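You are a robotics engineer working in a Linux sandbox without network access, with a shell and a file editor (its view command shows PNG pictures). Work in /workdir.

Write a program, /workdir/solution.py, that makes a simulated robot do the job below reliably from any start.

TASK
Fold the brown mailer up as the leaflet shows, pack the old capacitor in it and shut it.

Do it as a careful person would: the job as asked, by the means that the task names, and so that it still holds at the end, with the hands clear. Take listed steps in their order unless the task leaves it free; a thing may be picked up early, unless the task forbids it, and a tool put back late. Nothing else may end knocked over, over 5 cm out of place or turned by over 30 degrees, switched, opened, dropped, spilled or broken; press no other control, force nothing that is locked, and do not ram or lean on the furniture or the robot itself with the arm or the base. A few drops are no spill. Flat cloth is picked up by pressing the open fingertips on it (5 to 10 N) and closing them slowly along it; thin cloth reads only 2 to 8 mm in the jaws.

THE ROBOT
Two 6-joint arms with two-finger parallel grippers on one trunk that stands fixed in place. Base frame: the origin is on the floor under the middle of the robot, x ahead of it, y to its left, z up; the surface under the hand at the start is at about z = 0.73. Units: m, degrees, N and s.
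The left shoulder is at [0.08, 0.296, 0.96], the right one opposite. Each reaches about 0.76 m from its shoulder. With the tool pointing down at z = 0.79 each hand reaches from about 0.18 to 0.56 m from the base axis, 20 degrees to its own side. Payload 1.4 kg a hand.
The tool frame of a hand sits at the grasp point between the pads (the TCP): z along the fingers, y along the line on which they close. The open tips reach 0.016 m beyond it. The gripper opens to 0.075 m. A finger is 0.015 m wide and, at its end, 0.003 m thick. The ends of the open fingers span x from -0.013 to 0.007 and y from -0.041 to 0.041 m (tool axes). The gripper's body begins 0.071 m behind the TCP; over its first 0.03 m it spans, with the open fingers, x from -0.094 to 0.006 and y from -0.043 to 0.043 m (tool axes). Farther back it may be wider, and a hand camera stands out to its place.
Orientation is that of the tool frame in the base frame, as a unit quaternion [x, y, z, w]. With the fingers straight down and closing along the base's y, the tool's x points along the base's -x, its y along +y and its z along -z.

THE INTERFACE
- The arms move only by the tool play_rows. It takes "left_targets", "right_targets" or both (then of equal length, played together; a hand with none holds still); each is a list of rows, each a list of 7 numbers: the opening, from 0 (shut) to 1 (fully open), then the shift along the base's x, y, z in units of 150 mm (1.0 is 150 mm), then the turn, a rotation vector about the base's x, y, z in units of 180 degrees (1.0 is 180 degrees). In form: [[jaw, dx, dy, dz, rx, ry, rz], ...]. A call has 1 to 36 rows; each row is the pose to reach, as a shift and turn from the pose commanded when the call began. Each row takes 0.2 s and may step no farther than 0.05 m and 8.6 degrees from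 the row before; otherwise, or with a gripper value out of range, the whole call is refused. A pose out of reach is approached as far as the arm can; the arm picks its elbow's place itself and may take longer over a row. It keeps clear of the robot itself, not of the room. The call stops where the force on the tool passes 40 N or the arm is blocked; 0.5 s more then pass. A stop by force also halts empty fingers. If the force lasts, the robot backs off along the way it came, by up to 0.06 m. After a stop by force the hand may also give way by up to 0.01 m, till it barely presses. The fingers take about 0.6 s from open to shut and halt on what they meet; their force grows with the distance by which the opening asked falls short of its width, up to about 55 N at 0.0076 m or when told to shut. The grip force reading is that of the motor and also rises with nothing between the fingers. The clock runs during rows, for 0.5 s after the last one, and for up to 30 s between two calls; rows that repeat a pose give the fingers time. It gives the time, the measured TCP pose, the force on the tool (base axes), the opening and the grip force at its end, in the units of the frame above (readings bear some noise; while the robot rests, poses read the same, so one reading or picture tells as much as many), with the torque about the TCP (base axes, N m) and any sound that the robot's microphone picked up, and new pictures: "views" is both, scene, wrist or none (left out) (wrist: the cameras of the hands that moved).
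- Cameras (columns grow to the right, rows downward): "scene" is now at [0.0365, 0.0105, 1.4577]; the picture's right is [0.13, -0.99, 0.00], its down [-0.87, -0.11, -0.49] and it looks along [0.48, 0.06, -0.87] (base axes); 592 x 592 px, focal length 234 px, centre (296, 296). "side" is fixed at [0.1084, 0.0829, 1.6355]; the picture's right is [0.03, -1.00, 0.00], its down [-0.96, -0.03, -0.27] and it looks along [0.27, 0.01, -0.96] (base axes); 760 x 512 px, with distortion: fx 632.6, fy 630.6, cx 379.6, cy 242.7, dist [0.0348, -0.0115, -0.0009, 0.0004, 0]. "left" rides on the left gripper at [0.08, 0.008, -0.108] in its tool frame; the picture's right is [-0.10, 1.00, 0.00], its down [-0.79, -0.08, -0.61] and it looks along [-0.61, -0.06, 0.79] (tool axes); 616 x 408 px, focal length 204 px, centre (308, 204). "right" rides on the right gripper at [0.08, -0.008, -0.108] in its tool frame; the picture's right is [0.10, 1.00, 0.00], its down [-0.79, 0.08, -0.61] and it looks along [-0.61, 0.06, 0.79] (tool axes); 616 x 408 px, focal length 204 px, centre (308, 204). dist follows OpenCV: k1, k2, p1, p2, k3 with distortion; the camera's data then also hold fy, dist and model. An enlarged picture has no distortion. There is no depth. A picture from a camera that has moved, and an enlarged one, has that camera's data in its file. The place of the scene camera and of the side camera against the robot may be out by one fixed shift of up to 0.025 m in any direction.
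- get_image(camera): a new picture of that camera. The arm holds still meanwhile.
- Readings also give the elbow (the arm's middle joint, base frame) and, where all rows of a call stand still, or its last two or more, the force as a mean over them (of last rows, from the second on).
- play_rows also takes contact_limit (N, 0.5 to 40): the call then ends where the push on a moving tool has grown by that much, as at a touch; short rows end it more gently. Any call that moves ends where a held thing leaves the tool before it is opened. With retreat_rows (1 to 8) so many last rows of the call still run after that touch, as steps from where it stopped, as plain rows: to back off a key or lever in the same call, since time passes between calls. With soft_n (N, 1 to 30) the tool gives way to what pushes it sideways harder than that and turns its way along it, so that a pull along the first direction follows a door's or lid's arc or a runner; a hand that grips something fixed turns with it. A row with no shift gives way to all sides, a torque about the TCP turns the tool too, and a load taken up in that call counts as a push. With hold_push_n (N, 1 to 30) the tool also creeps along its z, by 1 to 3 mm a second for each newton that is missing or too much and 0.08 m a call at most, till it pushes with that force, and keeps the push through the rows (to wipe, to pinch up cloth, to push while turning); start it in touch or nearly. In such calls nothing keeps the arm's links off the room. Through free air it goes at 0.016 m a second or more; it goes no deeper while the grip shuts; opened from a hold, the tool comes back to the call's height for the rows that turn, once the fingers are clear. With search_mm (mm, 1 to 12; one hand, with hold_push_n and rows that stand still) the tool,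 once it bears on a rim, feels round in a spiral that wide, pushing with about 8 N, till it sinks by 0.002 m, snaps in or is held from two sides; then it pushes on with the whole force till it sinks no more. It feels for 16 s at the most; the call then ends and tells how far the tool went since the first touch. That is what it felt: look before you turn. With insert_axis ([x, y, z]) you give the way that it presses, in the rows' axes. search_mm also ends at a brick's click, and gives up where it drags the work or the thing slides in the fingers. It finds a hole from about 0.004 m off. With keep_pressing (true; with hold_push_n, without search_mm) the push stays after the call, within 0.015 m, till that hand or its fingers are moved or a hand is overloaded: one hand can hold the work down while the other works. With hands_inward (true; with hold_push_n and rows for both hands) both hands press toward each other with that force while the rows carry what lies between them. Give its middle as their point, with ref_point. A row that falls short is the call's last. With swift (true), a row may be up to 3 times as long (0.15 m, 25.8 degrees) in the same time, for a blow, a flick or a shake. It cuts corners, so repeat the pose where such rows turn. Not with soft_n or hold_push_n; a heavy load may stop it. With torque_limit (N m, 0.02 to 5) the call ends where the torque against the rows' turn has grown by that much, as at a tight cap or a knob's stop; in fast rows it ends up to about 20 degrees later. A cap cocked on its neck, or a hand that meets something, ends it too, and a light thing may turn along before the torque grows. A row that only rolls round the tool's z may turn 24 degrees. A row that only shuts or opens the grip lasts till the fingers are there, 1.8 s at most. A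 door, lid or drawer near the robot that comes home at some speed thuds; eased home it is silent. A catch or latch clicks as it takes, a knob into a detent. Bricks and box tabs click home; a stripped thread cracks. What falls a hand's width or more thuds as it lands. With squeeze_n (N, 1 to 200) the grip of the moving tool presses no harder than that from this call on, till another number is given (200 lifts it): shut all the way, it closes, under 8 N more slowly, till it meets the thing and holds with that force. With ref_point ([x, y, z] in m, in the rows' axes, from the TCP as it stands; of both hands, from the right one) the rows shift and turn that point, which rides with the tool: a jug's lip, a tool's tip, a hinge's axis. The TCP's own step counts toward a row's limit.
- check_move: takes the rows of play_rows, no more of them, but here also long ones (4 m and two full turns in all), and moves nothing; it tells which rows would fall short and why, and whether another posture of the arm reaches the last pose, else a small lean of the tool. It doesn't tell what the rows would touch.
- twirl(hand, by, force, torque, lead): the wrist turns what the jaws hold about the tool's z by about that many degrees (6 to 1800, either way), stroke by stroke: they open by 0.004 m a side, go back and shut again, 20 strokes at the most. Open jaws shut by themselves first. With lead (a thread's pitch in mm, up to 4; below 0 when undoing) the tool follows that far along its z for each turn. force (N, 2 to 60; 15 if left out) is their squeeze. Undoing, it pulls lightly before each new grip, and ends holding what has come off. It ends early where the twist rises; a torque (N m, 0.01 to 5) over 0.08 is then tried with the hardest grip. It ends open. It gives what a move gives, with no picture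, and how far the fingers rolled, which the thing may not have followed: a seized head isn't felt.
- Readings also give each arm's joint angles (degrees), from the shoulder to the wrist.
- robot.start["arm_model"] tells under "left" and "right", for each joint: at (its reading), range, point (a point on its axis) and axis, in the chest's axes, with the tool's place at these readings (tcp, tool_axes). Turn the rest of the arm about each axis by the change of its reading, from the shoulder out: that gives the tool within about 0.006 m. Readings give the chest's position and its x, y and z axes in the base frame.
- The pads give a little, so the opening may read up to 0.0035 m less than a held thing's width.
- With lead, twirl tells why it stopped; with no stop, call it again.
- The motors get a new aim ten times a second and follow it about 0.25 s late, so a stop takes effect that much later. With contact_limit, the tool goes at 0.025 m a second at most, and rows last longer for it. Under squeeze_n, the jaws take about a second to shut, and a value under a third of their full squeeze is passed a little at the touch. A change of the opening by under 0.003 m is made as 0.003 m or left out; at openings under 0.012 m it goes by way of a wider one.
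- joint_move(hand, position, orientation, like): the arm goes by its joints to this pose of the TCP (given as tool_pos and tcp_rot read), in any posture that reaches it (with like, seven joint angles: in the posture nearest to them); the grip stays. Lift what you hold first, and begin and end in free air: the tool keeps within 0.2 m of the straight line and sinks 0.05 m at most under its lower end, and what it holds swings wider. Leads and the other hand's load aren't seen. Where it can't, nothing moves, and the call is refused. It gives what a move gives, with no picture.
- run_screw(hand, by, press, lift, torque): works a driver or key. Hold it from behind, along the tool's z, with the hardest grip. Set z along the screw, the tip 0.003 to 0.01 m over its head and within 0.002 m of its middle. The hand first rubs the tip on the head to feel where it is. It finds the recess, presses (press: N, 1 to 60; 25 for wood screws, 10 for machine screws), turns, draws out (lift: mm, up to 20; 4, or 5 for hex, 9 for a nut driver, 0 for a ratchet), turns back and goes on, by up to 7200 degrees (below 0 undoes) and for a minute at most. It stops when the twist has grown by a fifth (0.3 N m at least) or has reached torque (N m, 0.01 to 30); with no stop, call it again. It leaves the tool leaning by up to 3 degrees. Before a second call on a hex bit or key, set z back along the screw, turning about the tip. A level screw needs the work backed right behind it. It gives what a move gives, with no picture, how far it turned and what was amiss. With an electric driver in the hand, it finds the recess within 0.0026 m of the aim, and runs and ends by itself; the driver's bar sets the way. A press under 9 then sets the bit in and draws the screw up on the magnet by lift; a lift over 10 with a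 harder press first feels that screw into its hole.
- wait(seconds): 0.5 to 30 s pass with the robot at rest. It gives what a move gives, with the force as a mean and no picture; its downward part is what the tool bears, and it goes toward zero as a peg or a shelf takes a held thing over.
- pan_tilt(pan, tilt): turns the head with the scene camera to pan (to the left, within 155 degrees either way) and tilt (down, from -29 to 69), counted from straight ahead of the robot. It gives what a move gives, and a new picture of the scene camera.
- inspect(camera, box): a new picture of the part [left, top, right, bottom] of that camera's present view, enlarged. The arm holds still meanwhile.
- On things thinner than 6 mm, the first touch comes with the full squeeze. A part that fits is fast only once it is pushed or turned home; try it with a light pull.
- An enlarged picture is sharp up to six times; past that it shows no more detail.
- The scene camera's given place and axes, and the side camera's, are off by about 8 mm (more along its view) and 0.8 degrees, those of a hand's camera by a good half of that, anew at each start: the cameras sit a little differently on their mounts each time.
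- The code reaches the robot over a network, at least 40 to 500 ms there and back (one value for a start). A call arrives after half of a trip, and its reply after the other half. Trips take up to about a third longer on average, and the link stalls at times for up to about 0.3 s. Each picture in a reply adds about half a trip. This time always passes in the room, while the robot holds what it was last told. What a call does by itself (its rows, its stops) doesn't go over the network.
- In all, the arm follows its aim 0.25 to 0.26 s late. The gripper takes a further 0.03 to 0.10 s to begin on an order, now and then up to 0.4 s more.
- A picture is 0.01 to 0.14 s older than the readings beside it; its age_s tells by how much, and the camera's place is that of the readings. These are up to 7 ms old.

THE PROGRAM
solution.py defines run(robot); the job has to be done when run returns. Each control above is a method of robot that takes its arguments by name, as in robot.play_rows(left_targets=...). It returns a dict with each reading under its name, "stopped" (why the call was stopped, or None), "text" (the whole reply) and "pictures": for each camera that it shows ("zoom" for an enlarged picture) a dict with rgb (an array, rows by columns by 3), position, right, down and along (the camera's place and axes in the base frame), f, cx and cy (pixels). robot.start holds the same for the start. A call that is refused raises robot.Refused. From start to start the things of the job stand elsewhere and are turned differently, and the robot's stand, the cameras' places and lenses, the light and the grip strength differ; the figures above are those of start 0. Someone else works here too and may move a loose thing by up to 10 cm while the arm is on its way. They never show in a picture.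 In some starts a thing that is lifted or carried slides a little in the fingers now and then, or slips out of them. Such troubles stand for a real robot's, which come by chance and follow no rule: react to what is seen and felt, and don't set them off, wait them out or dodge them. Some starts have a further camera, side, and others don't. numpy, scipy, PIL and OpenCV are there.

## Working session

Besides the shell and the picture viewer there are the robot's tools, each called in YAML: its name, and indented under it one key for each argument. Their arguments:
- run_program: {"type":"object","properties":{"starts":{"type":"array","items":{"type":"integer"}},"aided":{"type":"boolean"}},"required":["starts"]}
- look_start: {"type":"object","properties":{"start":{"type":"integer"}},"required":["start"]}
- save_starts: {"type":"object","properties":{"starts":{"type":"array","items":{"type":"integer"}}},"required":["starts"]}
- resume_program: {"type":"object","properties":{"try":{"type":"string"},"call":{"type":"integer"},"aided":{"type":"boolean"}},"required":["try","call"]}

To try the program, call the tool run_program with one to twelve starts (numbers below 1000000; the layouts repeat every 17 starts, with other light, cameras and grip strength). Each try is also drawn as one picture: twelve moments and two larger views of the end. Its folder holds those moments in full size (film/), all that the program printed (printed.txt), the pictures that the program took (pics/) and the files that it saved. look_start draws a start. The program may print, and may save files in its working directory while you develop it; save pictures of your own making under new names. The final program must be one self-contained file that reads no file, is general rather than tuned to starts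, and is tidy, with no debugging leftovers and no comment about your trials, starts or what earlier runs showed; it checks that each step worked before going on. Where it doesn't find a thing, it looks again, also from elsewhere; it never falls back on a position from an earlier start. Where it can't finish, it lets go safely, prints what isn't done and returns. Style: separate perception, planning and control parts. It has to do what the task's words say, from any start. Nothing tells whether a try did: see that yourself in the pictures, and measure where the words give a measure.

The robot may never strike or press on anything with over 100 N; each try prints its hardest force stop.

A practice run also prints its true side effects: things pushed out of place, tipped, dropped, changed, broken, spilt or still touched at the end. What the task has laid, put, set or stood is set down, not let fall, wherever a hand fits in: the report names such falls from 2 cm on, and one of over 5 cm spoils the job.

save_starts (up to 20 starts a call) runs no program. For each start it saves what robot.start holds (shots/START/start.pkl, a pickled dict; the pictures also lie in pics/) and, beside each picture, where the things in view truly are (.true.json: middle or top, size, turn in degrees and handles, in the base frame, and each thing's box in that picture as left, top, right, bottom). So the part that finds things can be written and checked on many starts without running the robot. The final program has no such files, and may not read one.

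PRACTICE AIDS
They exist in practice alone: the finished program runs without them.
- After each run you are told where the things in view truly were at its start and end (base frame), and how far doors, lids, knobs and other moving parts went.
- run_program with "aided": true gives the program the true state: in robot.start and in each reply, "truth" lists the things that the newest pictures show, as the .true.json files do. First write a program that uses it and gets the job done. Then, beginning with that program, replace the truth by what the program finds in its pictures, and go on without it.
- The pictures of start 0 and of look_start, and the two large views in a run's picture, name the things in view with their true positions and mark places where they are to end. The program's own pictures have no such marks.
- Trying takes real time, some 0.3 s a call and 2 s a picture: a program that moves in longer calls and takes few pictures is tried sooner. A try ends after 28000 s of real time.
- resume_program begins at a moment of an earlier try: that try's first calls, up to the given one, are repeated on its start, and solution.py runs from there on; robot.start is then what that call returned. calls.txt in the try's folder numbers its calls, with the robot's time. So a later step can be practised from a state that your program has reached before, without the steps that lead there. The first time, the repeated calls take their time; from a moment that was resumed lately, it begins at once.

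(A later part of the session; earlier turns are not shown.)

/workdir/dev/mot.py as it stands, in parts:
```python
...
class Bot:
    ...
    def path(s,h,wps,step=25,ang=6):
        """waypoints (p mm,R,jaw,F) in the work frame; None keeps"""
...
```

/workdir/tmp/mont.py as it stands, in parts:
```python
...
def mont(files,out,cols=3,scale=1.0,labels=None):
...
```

```bash
cd /workdir && cat dev/ops.py; cat dev/flat.py
```

```text
class Push:
    """one hand (hold) presses the box on the table, the other goes through the stages; a stage is a list of (key, box angles)"""
    def __init__(s, hand, hold, angles): s.hand = hand; s.hold = hold; s.angles = angles; s.stages = {}
    def add(s, stage, key, state): s.stages.setdefault(stage, []).append((key, {**s.angles, **state}))
    def touch(s, stage, state, panel, spot, R, force=0., gap=0., back=0., up=0., face=1):
        key = touch({**s.angles, **state}, panel, spot, R, force, gap, face); key.p = key.p - back * R[:, 2] + up * UP
        key.p[2] = max(key.p[2], 4 - (FINGERS @ R.T)[:, 2].min()); s.add(stage, key, state); return key
def steps(a, b, size): return np.linspace(a, b, int(abs(b - a) / size) + 2)[1:]
def holder(pose, z, force, s=1):
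    x, y, *tilt = pose; return press_key((s * x, y, z), blend([(0, *tilt)], 0, s), force)
HAND = {1: 'right', -1: 'left'}
TILTS = {
 'back': dict(x=-8, knots=[(0, 332, 41, 37), (46, 293, 33, 42), (90, 300, 25, 35), (155, 305, 25, 30)], hold=(-135, -20, 311, -16, -48)),
 'back ear': dict(knots=[(0, 230, 32, -24), (90, 269, 29, -43), (150, 255, 24, -50)], hold=(-34, -7, 175, -32, -6)),
 'front ear': dict(knots=[(0, 346, 26, -16), (90, 232, 27, -31), (150, 193, 28, 7)], hold=(-48, 17, 276, -10, -36)),
 'side': dict(knots=[(0, 270, 32, -20), (90, 270, 24, -30), (180, 270, 26, -30)], hold=(-38, 2, 276, -15, -31)),
 'wing': dict(knots=[(0,0,50,0),(90,0,50,0),(150,0,50,0)], hold=(-30,-5,195,-25,-35)),
 'fold tuck': dict(x=35, goal=106, knots=[(0, 76, 20, 0)], hold=(-85, -20, 0, -62, -20)),
 'shut': dict(x=0, flip=-1, knots=[(0, 0, 28, 0)])}
def raise_back(A, goal, T=TILTS['back']):
    """a fingertip under the tuck swings the lid up, slides down it onto the back wall and bends that over"""
    P = Push('right', holder(T['hold'], 3, 15), A); a = A['back']; rest = sprung(goal)
    def at(stage, t, lid, panel, y, force=0., slide=0., **kw):
        state = {'back': t, 'lid': lid, 'tuck': A['tuck'] + 3.3 * force * (panel == 'tuck')}; k = P.touch(stage, state, panel, (T['x'], y), blend(T['knots'], t), force, **kw)
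        k.F = k.F - slide * force * placements({**A, **state})[panel][0][:, 1]; return k
    out = lifted(at('lift', a, A['lid'], 'tuck', 242), 24, Y)
    P.add('in', lifted(out, 60, UP), {}); P.add('in', lifted(out, 8, UP), {}); P.add('in', out, {})
    for t in steps(a, 88, 12): at('lift', t, min(14, A['lid'] + t - a), 'tuck', 242, 2.3 * min(1, .5 + (t - a) / 30))
    for t, lid, force in ((74, 10, 1.5), (60, 6, .8), (46, 2, 0)): at('lift', t, lid, 'tuck', 242, force)
    for panel, y, gap in (('tuck', 242, 16), ('tuck', 214, 16), ('lid', 200, 12), ('lid', 195, 0)): at('shift', 46, 2, panel, y, gap=gap)
    for t, lid, y, force, slide in ((60, 6, 195, 1, 0), (74, 10, 195, 2, 0), (88, 9, 165, 3.4, .55), (100, 8, 135, 4, .55), (112, 5, 114, 5.3, .55)): at('push', t, lid, 'lid', y, force, slide)
    for t, y, force, slide in ((124, 99, 7, .55), (140, 97, 9, .2)): at('push', t, 3, 'back', y, force, slide)
    for t, force in ((152, 12), (160, 16), (goal, 20), (goal, 22)): at('crease', t, min(3, 152 - t), 'back', 97, force)
    for t in steps(goal, rest + 8, 20): at('out', t, 3, 'back', 97, 7 * (t - rest) / (goal - rest))
    at('out', rest, 4, 'back', 96, gap=18); at('out', rest, 4, 'back', 96, gap=25, back=70)
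    return P
def flap_push(A, name, goal, T=None):
    """a fingertip swings an ear or a wing round its upright crease"""
    kind, s = name; T = T or TILTS[kind]; a = A[name]; rest = sprung(goal) + 3
    spot, force, give, z = {'back ear': ((129, 72), 2, 0, 3), 'front ear': ((129, -72), 2, 0, 3), 'wing': ((111, 147), 5, 9, 35)}[kind]
    P = Push(HAND[s], holder(T['hold'], z, 14, s), A)
    def at(stage, t, load=0., **kw):
        P.touch(stage, {name: t, 'lid': A['lid'] + give * load * cosd(t)}, name, (s * spot[0], spot[1]), blend(T['knots'], t, s), force * load, **kw)
    at('in', a, gap=12, back=65); at('in', a, gap=12); at('in', a)
    for t in steps(a, goal, 15): at('push', t, min(1, .4 + (t - a) / 40))
    for t in steps(goal, rest, 20): at('out', t, .8 * (t - rest) / (goal - rest))
    at('out', rest, gap=12); at('out', rest, gap=12, back=65)
    return P
def fold_wing(A, s, T):
    """one finger passes behind the lid, the other swings the wing round; then the jaws crease it against the lid"""
    P = Push(HAND[s], holder(T['hold'], 35, 17, s), A); K = np.array(T['knots'], float); a = A['wing', s]
    def at(stage, wing, x, depth, w, force=(0, 0), finger=1, back=0.):
        state = {('wing', s): wing, 'lid': A['lid'] + 1.6 * force[1]}; Q, t = placements({**A, **state})['lid']
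        yaw, lean, twist = [np.interp(wing, K[:, 0], K[:, i]) for i in (1, 2, 3)]; yaw /= 2; R = Rx(twist) @ Rz(s * yaw) @ aim(90 + 90 * s, s * lean, 0)
        key = Key(t + Q @ vec(s * x, 152, depth) - back * R[:, 2], R, w, Q @ vec(-s * force[0], 0, force[1]), (6, -finger * np.sign(R[1, 1]), 16), ZERO); P.add(stage, key, state)
    def arc(stage, t, force=0., gap=0., **kw):
        r = 29 - 4 * t / 90; at(stage, t, 81.7 + r * cosd(t) + (1.5 + gap) * sind(t), r * sind(t) - (1.5 + gap) * cosd(t) - 3, 40, (force * sind(t), force * cosd(t)), **kw)
    arc('in', a, gap=12, back=50); arc('in', a, gap=12); arc('in', a, gap=2)
    for t in steps(a, 90, 15): arc('push', t, (4 + t / 90) * min(1, .4 + (t - a) / 40))
    for wing, x, w in ((110, 72, 38), (128, 60, 35), (140, 48, 32), (142, 42, 30)): at('push', wing, x, -4, w, (5, 0), -1)
    for w in (22, 14, 14, 14): at('clamp', 160, 42, -2, w, (0, 0), -1)
    for wing, w in ((155, 22), (145, 29), (135, 35), (122, 41), (105, 46), (90, 50), (88, 58), (88, 70)): at('out', wing, 42, -3 - (w > 55) * 6, w, (0, 0), -1)
    at('out', 88, 80, -10, 70, (0, 0), -1); at('out', 88, 100, -10, 70, (0, 0), -1, 30)
    return P
def nudge(A, wall, s=1):
    """a fingertip sets a wall upright: the front wall itself, the back wall by a wing of the lid"""
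    P = Push(HAND[s], side_hold(s), A); a = min(A[wall], 85)
    panel, spot, force, R = (('wing', s), (s * 108, 166), 1.5, aim(90 + s * 177, s * 44, -4)) if wall == 'back' else ('front', (s * 62, -94), 3, aim(90 + s * 250, s * 32, -18))
    def at(stage, t, force=0., **kw): P.touch(stage, {wall: t}, panel, spot, R, force, **kw)
    at('in', a - 8, gap=10, back=65); at('in', a - 8, gap=10); at('push', a); at('push', (a + 96) / 2, force * .7); at('push', 96, force); at('push', 96, force)
    at('out', 90); at('out', 88, gap=15); at('out', 88, gap=15, back=65)
    return P
SIDE=dict(hold=(-30, -9, 266, -21, -28),tilt=-30,y=-11)
def side_hold(s): return holder(SIDE['hold'], 3, 16, s)
def far_hold(A, s):
    if A['outer', -s] < 75: return holder((-116, -12, 270, -20, -27), 3, 16, s)
    return ridge_hold(s, -85, -20, 0, -62, -25)
def ridge_hold(s, x, y, roll, lean, tilt):
    R = across(s, lean, roll, tilt); return Key(vec(x * s, y, 59) + 12 * R[:, 2], R, 0., -18 * UP, TIP, ZERO)
def side_names(s): return [(n, s) for n in ('outer', 'top', 'inner')]
def across(s, lean, roll=0., tilt=-28): return Ry(s * lean) @ aim(270 + s * roll, 0, tilt)
def raise_side(A, s):
    """the jaws take the curled inner wall and stand the outer wall up by it"""
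    P = Push(HAND[s], side_hold(s), A); outer, top, inner = side_names(s); a = A[outer]; curl = A[top] + A[inner]; first = max(55, a + curl + 15)
    def at(stage, o, slope, force=0., w=0.):
        state = {outer: o, inner: slope - o - A[top]}; Q, t = placements({**A, **state})[inner]
        key = Key(t + Q @ vec(s * 176, -8, 0), across(s, 90 - slope, 0, -32), w, force * vec(-s * sind(o), 0, cosd(o)), TIP, ZERO); P.add(stage, key, state); return key
    Q, t = placements(A)[inner]; edge = t + Q @ vec(s * 204, -8, 0); R = across(s, 90 - first, 0, -32)
    low = vec(edge[0] + s * 10, -8, max(6, edge[2] - 22)); ready = Key(low + OPEN / 2 * vec(-s * sind(first), 0, cosd(first)), R, OPEN, ZERO, TIP, ZERO)
    for up in (70, 10, 0): P.add('in', lifted(ready, up, UP), {})
    for _ in range(3): at('pinch', a, first)
    for o in steps(a, 93, 15): at('push', o, first + (100 - first) * (o - a) / (93 - a), 2.6)
    at('out', 70, (150 + curl) / 2, 1); at('out', 50, 50 + curl); P.add('out', lifted(at('out', 50, 50 + curl, w=30), 55), {outer: 48})
    return P
class RollSide(Push):
    """the inner finger rolls the side over the ears and holds it there, while the outer finger swings onto the ridge and presses the tabs home"""
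    W = 50.; R = 30; CREASE = vec(91, 0, 58)
    def __init__(s, A, side):
        super().__init__(HAND[side], side_hold(side), A); s.s = side; outer, top, inner = s.names = side_names(side)
        s.at = (6, -side * np.sign(across(side, 0)[0, 1]), 16); a = A[outer]; curl = A[inner]; firm = curl + .7 * min(curl * .67 + 11, 35)
        def at(stage, o, t, i, lean, force=0., **kw):
            k = s.touch(stage, {outer: o, top: t, inner: i}, inner, (side * (151 + s.R), SIDE['y'] + 5), across(side, lean), force, **kw)
            k.w = s.W; k.at = (0,) + s.at[1:]
        for gap, back in ((10, 50), (10, 0), (2, 0)): at('in', a, A[top], curl, 26, gap=gap, back=back)
        for o in steps(a, 90, 15): u = (o - a) / (90 - a); at('push', o, A[top] + 7 * u, curl + (firm - curl) * u, 26, u * 3.3)
        for i in steps(firm, max(90, firm + 5), 12): at('roll', 90, A[top] + 10, i, 22, 4.2)
        for slope in (205, 222, 240): s.add('wipe', s.wipe(slope, 6), {outer: 90, top: 15, inner: slope - 105})
        for x, z, lean, w in ((76, 33, 3, 22), (81, 31, 0, 15), (81, 31, 0, 15), (81, 31, 0, 15), (83, 31, -6, 12), (85, 31, -12, 10), (85, 31, -16, 10)):
            s.add('squeeze' if lean >= 0 else 'rock', Key(vec(side * x, SIDE['y'], z), across(side, lean, 0, SIDE['tilt']), w, -5 * UP, s.at, ZERO, w), {outer: 90, top: 50, inner: 125})
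        for w in (12, 20, 35, 50): s.add('open', s.against(85, 37, w, -16), {})
        s.finish(85, 35); s.far = far_hold(A, side)
    def against(s, x, z, w, lean, roll=0.): return Key(vec(s.s * x, SIDE['y'], z), across(s.s, lean, roll, SIDE['tilt']), w, vec(7 * s.s, 0, 1), s.at, ZERO)
    def wipe(s, slope, force):
        along = vec(cosd(slope), 0, sind(slope)); normal = cross(along, Y); u = np.clip((slope - 190) / 50, 0, 1); m = vec(s.s, 1, 1)
        p = s.CREASE + s.R * along - 1.5 * normal + SIDE['y'] * Y
        return Key(p * m, across(s.s, 20 - 15 * u, 0, -28 + u * (SIDE['tilt'] + 28)), s.W, (force * normal + 1.5 * (1 - u) * along) * m, s.at, ZERO)
    def finish(s, x, z):
        """the last stages, for the inner fingertip resting on the wall at x, z"""
        for stage in ('turn', 'press', 'out'): s.stages.pop(stage, None)
        shut = dict(zip(s.names, (90, 90, 90))); tip = (6, -s.at[1], 16); w = np.clip((63 - z) / sind(-SIDE['tilt']), 44, 64)
        turn = np.degrees(np.arccos((91.5 - min(x, 85) + .1 * (63 - z)) / w))
        for u in (0, .33, .67, 1): last = s.against(x, z, w, -12 + 6 * u, turn * u); s.add('turn', last, shut)
        spot = last.point(tip); lever = last.p - spot
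        for z, side, force in ((59, 7, 2), (57, 5, 10), (55, 3, 20), (54, 2.5, 23), (54, 2, 26), (54, 3, 29), (54, 1.5, 30)):
            F = side * s.s * X; s.add('press', Key(vec(*spot[:2], z), last.R, w, F - force * UP, tip, cross(lever, F)), shut)
        for x, z in ((0, 54), (-8, 64), (-8, 125)): s.add('out', Key(vec(spot[0] + s.s * x, spot[1] - .5 * (z - 54), z), last.R, w, ZERO, tip, ZERO), shut)
def fold_tuck(A, T):
    """the jaws take the tuck from its free edge and bend it forward, tilting the lid back"""
    P = Push('right', ridge_hold(1, *T['hold']), A); _, slope, skew, _ = T['knots'][0]; a = A['tuck']; goal = T['goal']; rest = sprung(goal); lean = slope - goal
    def at(stage, lid, tuck, w=0., load=0., back=0.):
        state = {'lid': lid, 'tuck': tuck}; Q, t = placements({**A, **state})['tuck']; R = Q @ Rx(-90) @ aim(0, skew, 0); Q0 = placements({**A, **state})['lid'][0]
        P.add(stage, Key(t + Q @ vec(T['x'], 223, 0) - back * R[:, 2], R, w, -6.3 * load * Q0[:, 2], TIP, 340 * load * X), state)
    at('in', A['lid'], a, 60, back=60); at('in', A['lid'], a, 60)
    for _ in range(3): at('pinch', A['lid'], a)
    for u in np.linspace(0, 1, 8)[1:]: at('push', A['lid'] + (lean - A['lid']) * u, a + (goal - a) * u, load=min(1, 3 * u))
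    at('push', lean, goal, load=1)
    for u in (.7, .35, 0): at('out', lean * (.4 + .6 * u), rest + (goal - rest) * u, load=u)
    for back in (0, 0, 55): at('out', lean * .4, rest, 45, back=back)
    return P
def shut_lid(A, T):
    """the open jaws straddle the lid's front corner: one finger brings the lid down and steers the tuck in, the other presses the lid home"""
    P = Push('right', None, A); _, _, beta, _ = T['knots'][0]; start, rest = A['lid'], A['tuck']; r, a = 28, 55
    R = grip(90, 0, beta, T['flip']); edge = 6 if R[2, 0] < 0 else -7; side = np.sign(R[1, 1])
    def spots(lid, tuck):
        place = placements({**A, 'lid': lid, 'tuck': tuck}); (Q1, t1), (Q2, t2) = place['lid'], place['tuck']
        return t1 + Q1 @ vec(T['x'], 105 + a, -1.5), t2 + Q2 @ vec(T['x'], 209.8 + r, -1.5), Q1, Q2
    def span(lid, tuck): d = np.subtract(*spots(lid, tuck)[:2]); return -np.degrees(np.arctan2(d[2], d[1])), norm(d)
    def on_tuck(stage, lid, tuck, shut=0., press=0., hover=None, gap=0.):
        p1, p2, Q1, Q2 = spots(lid, tuck); lean, w = hover or span(lid, tuck); push = min(340, 7.3 * (tuck - rest)) / r
        along = np.clip((shut - press * a - push * (r + 105 * cosd(tuck))) / (105 * sind(tuck)), -.4 * push, .4 * push); F1 = press * (Q1 @ vec(0, .3, 1))
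        P.add(stage, Key(p2 - gap * Q2[:, 2], grip(90, lean, beta, T['flip']), w, F1 + Q2 @ vec(0, along, push), (edge, -side, 16), cross(p1 - p2, F1), push / 6 * (press > 0)), {'lid': lid, 'tuck': tuck})
    def on_lid(stage, lid, lean, w, press=0., gap=0.):
        p1, _, Q1, _ = spots(lid, 90); P.add(stage, Key(p1 - gap * Q1[:, 2], grip(90, lean, beta, T['flip']), w, press * Q1[:, 2], (edge, side, 16), ZERO), {'lid': lid, 'tuck': 177 - lid})
    lean, w = span(54, rest + 21); hover = lambda lid: (lean - 10 - (52 - lid) / 2, w)
    for gap in (35, 12, 0): on_tuck('in', start, rest, hover=hover(start), gap=gap)
    for lid in steps(start, 52, 12): u = min(1, (lid - start) / 20); on_tuck('push', lid, rest + 21 * u, 340 * u, hover=hover(lid))
    for tuck, press in zip(np.linspace(rest + 21, 114, 5), (3, 6, 9, 11, 11)): on_tuck('bend', 54, tuck, 340, press)
    for lid in (58, 62, 66, 70): on_tuck('enter', lid, 114, 340, 11)
    lean, w = span(70, 114)
    for more, back, press in ((6, 0, 9), (14, 4, 8), (28, 8, 8)): on_lid('free', 71, lean + back, min(OPEN, w + more), press)
    for lid, press in ((76, 12), (82, 14), (87, 16), (90, 20), (91, 24)): on_lid('press', lid, lean + 8, OPEN, press)
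    for press, gap in ((10, 0), (0, 0), (0, 15), (0, 70)): on_lid('out', 90, lean + 8, OPEN, press, gap)
    return P
def fitted(B, make, T, enough=5, tip=30):
    """the push with its hand tilts adapted to where the box stands"""
    P = make(T); meant = []; n = len(T['knots']); o = HANDS[P.hand == 'left']
    clouds = [c[c[:, 2] > 4] for stage in P.stages.values() for c in (box_cloud(a) for _, a in stage)]; swept = np.vstack([c[i % 3::3] for i, c in enumerate(clouds[::2])])
    def margin(x):
        P = make({**T, 'knots': np.array(T['knots']) + np.c_[np.zeros(n), x[:n]], 'hold': np.array(T['hold']) + np.r_[0, 0, x[n]]})
        keys = [k for stage in P.stages.values() for k, _ in stage]
        _, m, C = loaded(B.A[P.hand].reach, keys, B.f); _, mh, H = loaded(B.A[o].reach, [P.hold, lifted(P.hold, 60)], B.f); table, body = room_gap(np.vstack([C, H]))
        box = [hand_gap((c - k.tcp()) @ k.R, k.w, tip).min() for k, c in zip(keys, clouds)] + [hand_gap((swept - P.hold.tcp()) @ P.hold.R, 0, 16).min()]
        box = 1.5 * np.array(box); meant.append(np.maximum(0, enough + 2 - box))
        S = np.r_[m, mh, table - 8, (body - 30) / 2, box + meant[0], (arms_gap(C, H[:1]) - 35) / 2]
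        return -(np.maximum(0, enough + 2 - S) ** 2).sum() - .002 * ((x / (2, 1, 1)) ** 2).sum(), S.min(), P
    x = np.zeros((n + 1, 3)); best = first = margin(x)
    for size in (8, 8, 4, 4):
        for i in np.ndindex(*x.shape):
            for sign in (1, -1):
                if best[1] >= enough: break
                y = x.copy(); y[i] += sign * size * (2 if i[1] == 0 else 1); trial = margin(y)
                if trial[0] > best[0]: x, best = y, trial; break
    print(f'  fitted {first[1]:.0f}->{best[1]:.0f}', x.astype(int).tolist() if x.any() else '')
    return best[2]
def track(B, h, keys, gain=.7, most=25, tag=None):
    """go through the keys one by one, making up for what the fingertip lags"""
    extra = ZERO
    for k in keys:
        B.go(h, Key(k.p + extra, k.R, k.w, k.F, k.at, k.M), step=12); lag = k.p - B.tip(h, k.at)
        if tag: B.show(f'   lag {fmt(lag)} x {fmt(extra)}')
        extra = extra + gain * lag; extra *= min(1, most / max(norm(extra), 1e-6))
def hold_on(B, h, key):
    light = Key(key.p - 2 * UP, key.R, key.w, ZERO, key.at); way = UP if key.p[2] > 40 else None
    travel(B, h, lifted(key, 90 if way is None else 40, way)); B.go(h, lifted(key, 8, way), lifted(key, 3, way), light, key, step=15)
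def let_go(B, h):
    key = B.A[h].key; B.send({h: B.A[h].commands(fill(key, [lifted(key, 0), lifted(key, 90) if key.p[2] < TABLE + 40 else lifted(key, 40, UP)]))})
def check(B, P):
    h = P.hand; o = HANDS[h == 'left']; out = {}
    for name, stage in P.stages.items():
        keys = [k for k, _ in stage]; q, m, C = loaded(B.A[h].reach, keys, B.f)
        out[name] = fmt([m.min(), room_gap(C)[0].min(), min(hand_gap((box_cloud(a) - k.tcp()) @ k.R, k.w, 34).min() for k, a in stage), arms_gap(C, loaded(B.A[o].reach, [P.far if name in ('rock', 'open', 'turn', 'press', 'out') and hasattr(P, 'far') else P.hold], B.f)[2]).min()])
    print('   check', out, 'hold', fmt([hand_gap((np.vstack([box_cloud(a) for st in P.stages.values() for _, a in st]) - P.hold.tcp()) @ P.hold.R, 0, 20).min()]))
def shut_jaws(B, h, most=8):
    for _ in range(5):
        if B.A[h].opening < most: return
        B.note(B.r.wait(seconds=.5))
def perform(B, P, tag='', each=0, held=False, keep=False, tracked=()):
    h = P.hand; o = HANDS[h == 'left']
    if globals().get('CHECK'): check(B, P)
    if not held: home(B, h)
    if not held and P.hold: hold_on(B, o, P.hold); B.show(' hold', o)
    travel(B, h, P.stages['in'][0][0])
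    for name in sorted(P.stages, key=lambda n: n != 'in'):
        if name == 'rock': let_go(B, o); hold_on(B, o, P.far); B.show(' far', h)
        if name == 'turn':
            up = 37
            for _ in range(4):
                z = B.tip(h, P.at)[2]
                if z > 33.5: break
                up += 39 - z; B.go(h, P.against(85, up, 50, -16)); B.show('   up', h)
        if name == 'turn': p = B.tip(h, P.at); P.finish(abs(p[0]), p[2])
        keys = [k for k, _ in P.stages[name]]; n = 1 if name in ('press', 'crease') else each if each and name not in ('in', 'out') else len(keys)
        if name in tracked: track(B, h, keys, tag=each); keys = []
        for i in range(0, len(keys), n):
            if name == 'out' and globals().get('SNAP'): SNAP(B)
            r = B.go(h, *keys[i:i + n], step=12, **({'squeeze_n': {'pinch': 30, 'squeeze': 50, 'clamp': 25, 'bend': 30}[name]} if name in ('pinch', 'squeeze', 'clamp', 'bend') else {}))
            if i + n < len(keys): B.show(f'   {i + n}', h, quiet=True)
            if name == 'press' and 'click' in r['text'] and P.hold: break
        if name == 'pinch': shut_jaws(B, h)
        if name in ('in', 'push', 'shift') and name not in tracked: B.settle(h)
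        if name not in ('in', 'out'): B.show(f' {tag} {name}', h)
    B.angles = P.stages['out'][-1][1]
    if not keep: home(B, h)
    if P.hold and not keep: let_go(B, o); home(B, o)
    sense(B, () if keep else ('left', 'right', 'scene')); B.show(tag + ' done')
HALF=[(0,-95),(5.5,-96.3),(9.3,-100),(10.6,-105.2),(90,-105.2),(90,-103.5),(115.5,-102.5),(140,-88),(140,-62),(136,-57.5),(136,-55.5),(145,-55.5),(145,-52),(201,-49),(201,-38),(204,-37),(204,-20),(201,-19),
(201,19),(204,20),(204,37),(201,38),(201,49),(145,52),(145,55.5),(136,55.5),(136,57.5),(140,62),(140,87.5),(115.5,102),(90,103.5),(90,105),(83,105),(83,108),(92,110),(103,119.5),(115,135),(124.5,152),(124.5,188),(83,203),(83,210),(78,210),(78,233),(76.3,241.4),(71.6,248.6),(64.4,253.3),(56,255),(0,255)]
OUTLINE=np.array(HALF+[(-x,y) for x,y in HALF[-2:0:-1]],float)/1000
SLOTS=[np.array([(sx*87.2+a,sy*28.3+b) for a,b in ((-2.3,-11.2),(-2.3,11.2),(2.3,11.2),(2.3,-11.2))])/1000 for sx in(-1,1) for sy in(-1,1)]
def edge_samples(polys,step=0.004):
    P=[];T=[]
    for poly in polys:
        for a,b in zip(poly,np.roll(poly,-1,0)):
            L=np.linalg.norm(b-a)
            if L<0.007: continue
            n=max(1,int((L-0.003)/step))
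            for k in range(n): P.append(a+(b-a)*(0.0015+(L-0.003)*(k+.5)/n)/L); T.append((b-a)/L)
    return np.array(P),np.array(T)
def brownness(rgb):
    f=cv2.GaussianBlur(rgb.astype('f4'),(0,0),0.7)
    return (f[...,0]-f[...,2])/(f[...,0]+f[...,2]+30), f
def sample(im,uv): return cv2.remap(im,uv[...,0].astype('f4'),uv[...,1].astype('f4'),cv2.INTER_LINEAR,borderMode=cv2.BORDER_CONSTANT,borderValue=np.nan)
def fit_flat(pic,Rw,tw,draw=None,ranges=(30,20,12,8,5,3,3)):
    """pose of the blank (in the picture's nominal base frame)"""
    B,f=brownness(pic['rgb']); RB=f[...,0]-f[...,2]; Y=f.mean(2)
    P,T=edge_samples([OUTLINE]+SLOTS); N=np.c_[T[:,1],-T[:,0]]
    P=np.c_[P,np.full(len(P),0.0015)];T=np.c_[T,0*T[:,0]];N=np.c_[N,0*N[:,0]]
    cam=np.array(pic['position']); C=np.array([pic['right'],pic['down'],pic['along']])
    for rg in ranges:
        Q=P.copy()
        facing=((cam-(P@Rw.T+tw))*(N@Rw.T)).sum(1)>0
        Q[facing,2]=-0.0015
        W=Q@Rw.T+tw; uv=project(pic,W); t=project(pic,W+1e-3*T@Rw.T)-uv; t/=np.linalg.norm(t,axis=1)[:,None]
        n=np.c_[t[:,1],-t[:,0]]; n*=np.sign((n*(project(pic,W+1e-3*N@Rw.T)-uv)).sum(1))[:,None]
        s=np.arange(-rg-3,rg+3.01,0.5); U=uv[:,None]+s[None,:,None]*n[:,None]
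        b=sample(B,U); y=sample(Y,U)
        g=np.nan_to_num(b[:,:-6]-b[:,6:]); g[np.nan_to_num(y[:,6:])<45]=0
        k=g.argmax(1); ok=(g.max(1)>0.06)&(k>0)&(k<g.shape[1]-1)&(((W-cam)@C[2])>0.03)
        i=np.arange(len(k)); km=np.clip(k,1,g.shape[1]-2)
        a,m,c=g[i,km-1],g[i,km],g[i,km+1]
        d=s[km+3]+0.25*np.clip((a-c)/(a-2*m+c-1e-9),-1,1)
        J=np.zeros((len(P),6))
        for j in range(6):
            e=np.eye(3)[j%3]*1e-4
            J[:,j]=((project(pic,W+(e if j<3 else np.cross(e,W-tw)))-uv)*n).sum(1)/1e-4
        x=np.zeros(6)
        for _ in range(8):
            res=d-J@x; w=ok/(1+(res/max(0.7,rg/5))**2)
            x=np.linalg.solve(J.T@(J*w[:,None])+np.diag([1e3]*3+[1e2]*3),J.T@(w*d))
        tw=tw+x[:3]; Rw=rv(x[3:])@Rw
    res=d-J@x; good=ok&(abs(res)<1.5)
    if draw is not None:
        im=pic['rgb'][...,::-1].copy()
        for u,gd in zip(uv,good):
            if abs(u).max()<3000: cv2.circle(im,tuple(int(v) for v in u.round()),1,(0,255,0) if gd else (0,0,255),-1)
        draw.append(im)
    return Rw,tw,good.sum(),res[good].std()
```

```bash
cd /workdir
cat v.sh; cat tmp/mont.py; ls shots/0 shots/0/pics; ls runs/074_start12 runs/074_start12/pics | head -60; python3 -c "
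import json,pickle
s=pickle.load(open('shots/3/start.pkl','rb'));print(s.keys());print({k:v for k,v in s['pictures']['left'].items() if k!='rgb'})
import glob
t=json.load(open(glob.glob('shots/3/pics/*scene.true.json')[0]));print(type(t));
for x in (t if isinstance(t,list) else t['things'])[:3]: print(x)
print([x['name'] for x in (t if isinstance(t,list) else t['things'])])"
```

```text
#!/bin/bash
# v.sh cols scale idx...   montage of the newest run's pictures (idx into sorted non-start pictures)
cd /workdir; rm -f tmp/a.png; python3 - "$@" <<'P'
import sys,glob,os;sys.path.insert(0,'tmp');from mont import mont
d=os.environ.get('RUN') or sorted(glob.glob('runs/*'),key=os.path.getmtime)[-1]
F=[f for f in sorted(glob.glob(d+'/pics/*.png'),key=lambda f:int(os.path.basename(f).split('_')[0])) if '/000_' not in f]
print(d,len(F))
I=[int(a) for a in sys.argv[3:]] or range(len(F))
mont([F[i] for i in I],'tmp/a.png',int(sys.argv[1]),float(sys.argv[2]))
P
import sys,cv2,numpy as np
def mont(files,out,cols=3,scale=1.0,labels=None):
    ims=[]
    for i,f in enumerate(files):
        im=cv2.imread(f) if isinstance(f,str) else f
        im=cv2.resize(im,None,fx=scale,fy=scale,interpolation=cv2.INTER_AREA if scale<1 else cv2.INTER_CUBIC)
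        lab=labels[i] if labels else (f.split('/')[-1] if isinstance(f,str) else str(i))
        cv2.putText(im,lab,(4,16),cv2.FONT_HERSHEY_SIMPLEX,0.5,(0,255,255),1)
        ims.append(im)
    h=max(i.shape[0] for i in ims);w=max(i.shape[1] for i in ims)
    rows=(len(ims)+cols-1)//cols
    M=np.zeros((h*rows,w*cols,3),np.uint8)
    for k,im in enumerate(ims):
        r,c=divmod(k,cols);M[r*h:r*h+im.shape[0],c*w:c*w+im.shape[1]]=im
    cv2.imwrite(out,M)
if __name__=='__main__':
    mont(sys.argv[4:],sys.argv[1],int(sys.argv[2]),float(sys.argv[3]))
shots/0:
pics
start.pkl

shots/0/pics:
000_left.json
000_left.png
000_left.true.json
000_right.json
000_right.png
000_right.true.json
000_scene.json
000_scene.png
000_scene.true.json
000_side.json
000_side.png
000_side.true.json
runs/074_start12:
calls.txt
film
film.png
pics
printed.txt
solution.py
states.pkl

runs/074_start12/pics:
516_scene.json
516_scene.png
518_scene.json
518_scene.png
536_left.json
536_left.png
537_right.json
537_right.png
538_scene.json
538_scene.png
572_left.json
572_left.png
573_right.json
573_right.png
574_scene.json
574_scene.png
575_zoom.json
575_zoom.png
dict_keys(['stopped', 'text', 'time_s', 'left_tool_pos', 'left_tcp_rot', 'left_wrist_force', 'left_ft_torque', 'left_opening', 'left_grasp_force', 'left_joint angles', 'left_elbow', 'right_tool_pos', 'right_tcp_rot', 'right_wrist_force', 'right_ft_torque', 'right_opening', 'right_grasp_force', 'right_joint angles', 'right_elbow', 'chest position', 'chest axes', 'head pan, tilt', 'pictures', 'arm_model'])
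{'position': array([0.2422, 0.3388, 1.083 ]), 'right': array([0.1101, 0.9939, 0.0087]), 'down': array([ 0.7842, -0.0922,  0.6136]), 'along': array([ 0.6107, -0.0607, -0.7896]), 'f': 204.5, 'cx': 308.0, 'cy': 204.0, 'age_s': 0.026}
<class 'dict'>
{'name': 'brown mailer', 'centre': [0.392, 0.292, 0.731], 'size': [0.186, 0.108, 0.003], 'yaw': -158.0, 'tilt': 0, 'foot_top_z': [0.73, 0.733], 'box': [219, 259, 255, 310]}
{'name': 'old capacitor', 'centre': [0.355, -0.083, 0.746], 'size': [0.101, 0.052, 0.032], 'yaw': 35.0, 'tilt': 0, 'foot_top_z': [0.73, 0.762], 'box': [333, 298, 359, 328]}
{'name': 'brown mailer inside', 'top': [0.393, 0.288, 0.733], 'size': [0.142, 0.081], 'yaw': -158.0}
['brown mailer', 'old capacitor', 'brown mailer inside', 'brown mailer right lid wing', 'brown mailer front wall', 'brown mailer right front ear', 'brown mailer right outer wall', 'brown mailer right wall top', 'brown mailer right back ear', 'brown mailer right inner wall', 'brown mailer back wall', 'brown mailer left front ear', 'brown mailer tuck flap', 'brown mailer left outer wall', 'brown mailer lid', 'brown mailer left wall top']
```

```bash
cd /workdir && python3 -c "
import sys,glob;sys.path.insert(0,'tmp');from mont import mont
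mont([f'shots/{i}/pics/000_scene.png' for i in range(12)],'tmp/a.png',4,0.75)
mont(['runs/074_start12/pics/'+n+'.png' for n in ('536_left','537_right','572_left','575_zoom')],'tmp/b.png',2,1.2)
"; ls shots; python3 -c "
import json,glob
for i in range(17):
    for f in glob.glob(f'/workdir/shots/{i}/pics/*scene.true.json'):
        t=json.load(open(f))['things']; print(i,[ (x['name'],x.get('foot_top_z'),x.get('size')) for x in t if 'mailer ' not in x['name']])
"
```

```text
0
1
10
11
12
13
14
15
16
2
3
4
5
6
7
8
9
0 [('brown mailer', [0.73, 0.733], [0.186, 0.108, 0.003]), ('old capacitor', [0.73, 0.762], [0.101, 0.052, 0.032])]
1 [('brown mailer', [0.73, 0.733], [0.186, 0.108, 0.003]), ('old capacitor', [0.73, 0.762], [0.101, 0.052, 0.032])]
2 [('brown mailer', [0.73, 0.733], [0.186, 0.108, 0.003]), ('old capacitor', [0.73, 0.762], [0.101, 0.052, 0.032])]
3 [('brown mailer', [0.73, 0.733], [0.186, 0.108, 0.003]), ('old capacitor', [0.73, 0.762], [0.101, 0.052, 0.032])]
4 [('brown mailer', [0.73, 0.733], [0.186, 0.108, 0.003]), ('old capacitor', [0.73, 0.762], [0.101, 0.052, 0.032])]
5 [('brown mailer', [0.73, 0.733], [0.186, 0.108, 0.003]), ('old capacitor', [0.73, 0.762], [0.101, 0.052, 0.032])]
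6 [('brown mailer', [0.73, 0.733], [0.186, 0.108, 0.003]), ('old capacitor', [0.73, 0.762], [0.101, 0.052, 0.032])]
7 [('brown mailer', [0.73, 0.733], [0.186, 0.108, 0.003]), ('old capacitor', [0.73, 0.762], [0.101, 0.052, 0.032])]
8 [('brown mailer', [0.73, 0.733], [0.186, 0.108, 0.003]), ('old capacitor', [0.73, 0.762], [0.101, 0.052, 0.032])]
9 [('brown mailer', [0.73, 0.733], [0.186, 0.108, 0.003]), ('old capacitor', [0.73, 0.762], [0.101, 0.052, 0.032])]
10 [('brown mailer', [0.73, 0.733], [0.186, 0.108, 0.003]), ('old capacitor', [0.73, 0.762], [0.101, 0.052, 0.032])]
11 [('brown mailer', [0.73, 0.733], [0.186, 0.108, 0.003]), ('old capacitor', [0.73, 0.762], [0.101, 0.052, 0.032])]
12 [('brown mailer', [0.73, 0.733], [0.186, 0.108, 0.003]), ('old capacitor', [0.73, 0.762], [0.101, 0.052, 0.032])]
13 [('brown mailer', [0.73, 0.733], [0.186, 0.108, 0.003]), ('old capacitor', [0.73, 0.762], [0.101, 0.052, 0.032])]
14 [('brown mailer', [0.73, 0.733], [0.186, 0.108, 0.003]), ('old capacitor', [0.73, 0.762], [0.101, 0.052, 0.032])]
15 [('brown mailer', [0.73, 0.733], [0.186, 0.108, 0.003]), ('old capacitor', [0.73, 0.762], [0.101, 0.052, 0.032])]
16 [('brown mailer', [0.73, 0.733], [0.186, 0.108, 0.003]), ('old capacitor', [0.73, 0.762], [0.101, 0.052, 0.032])]
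```

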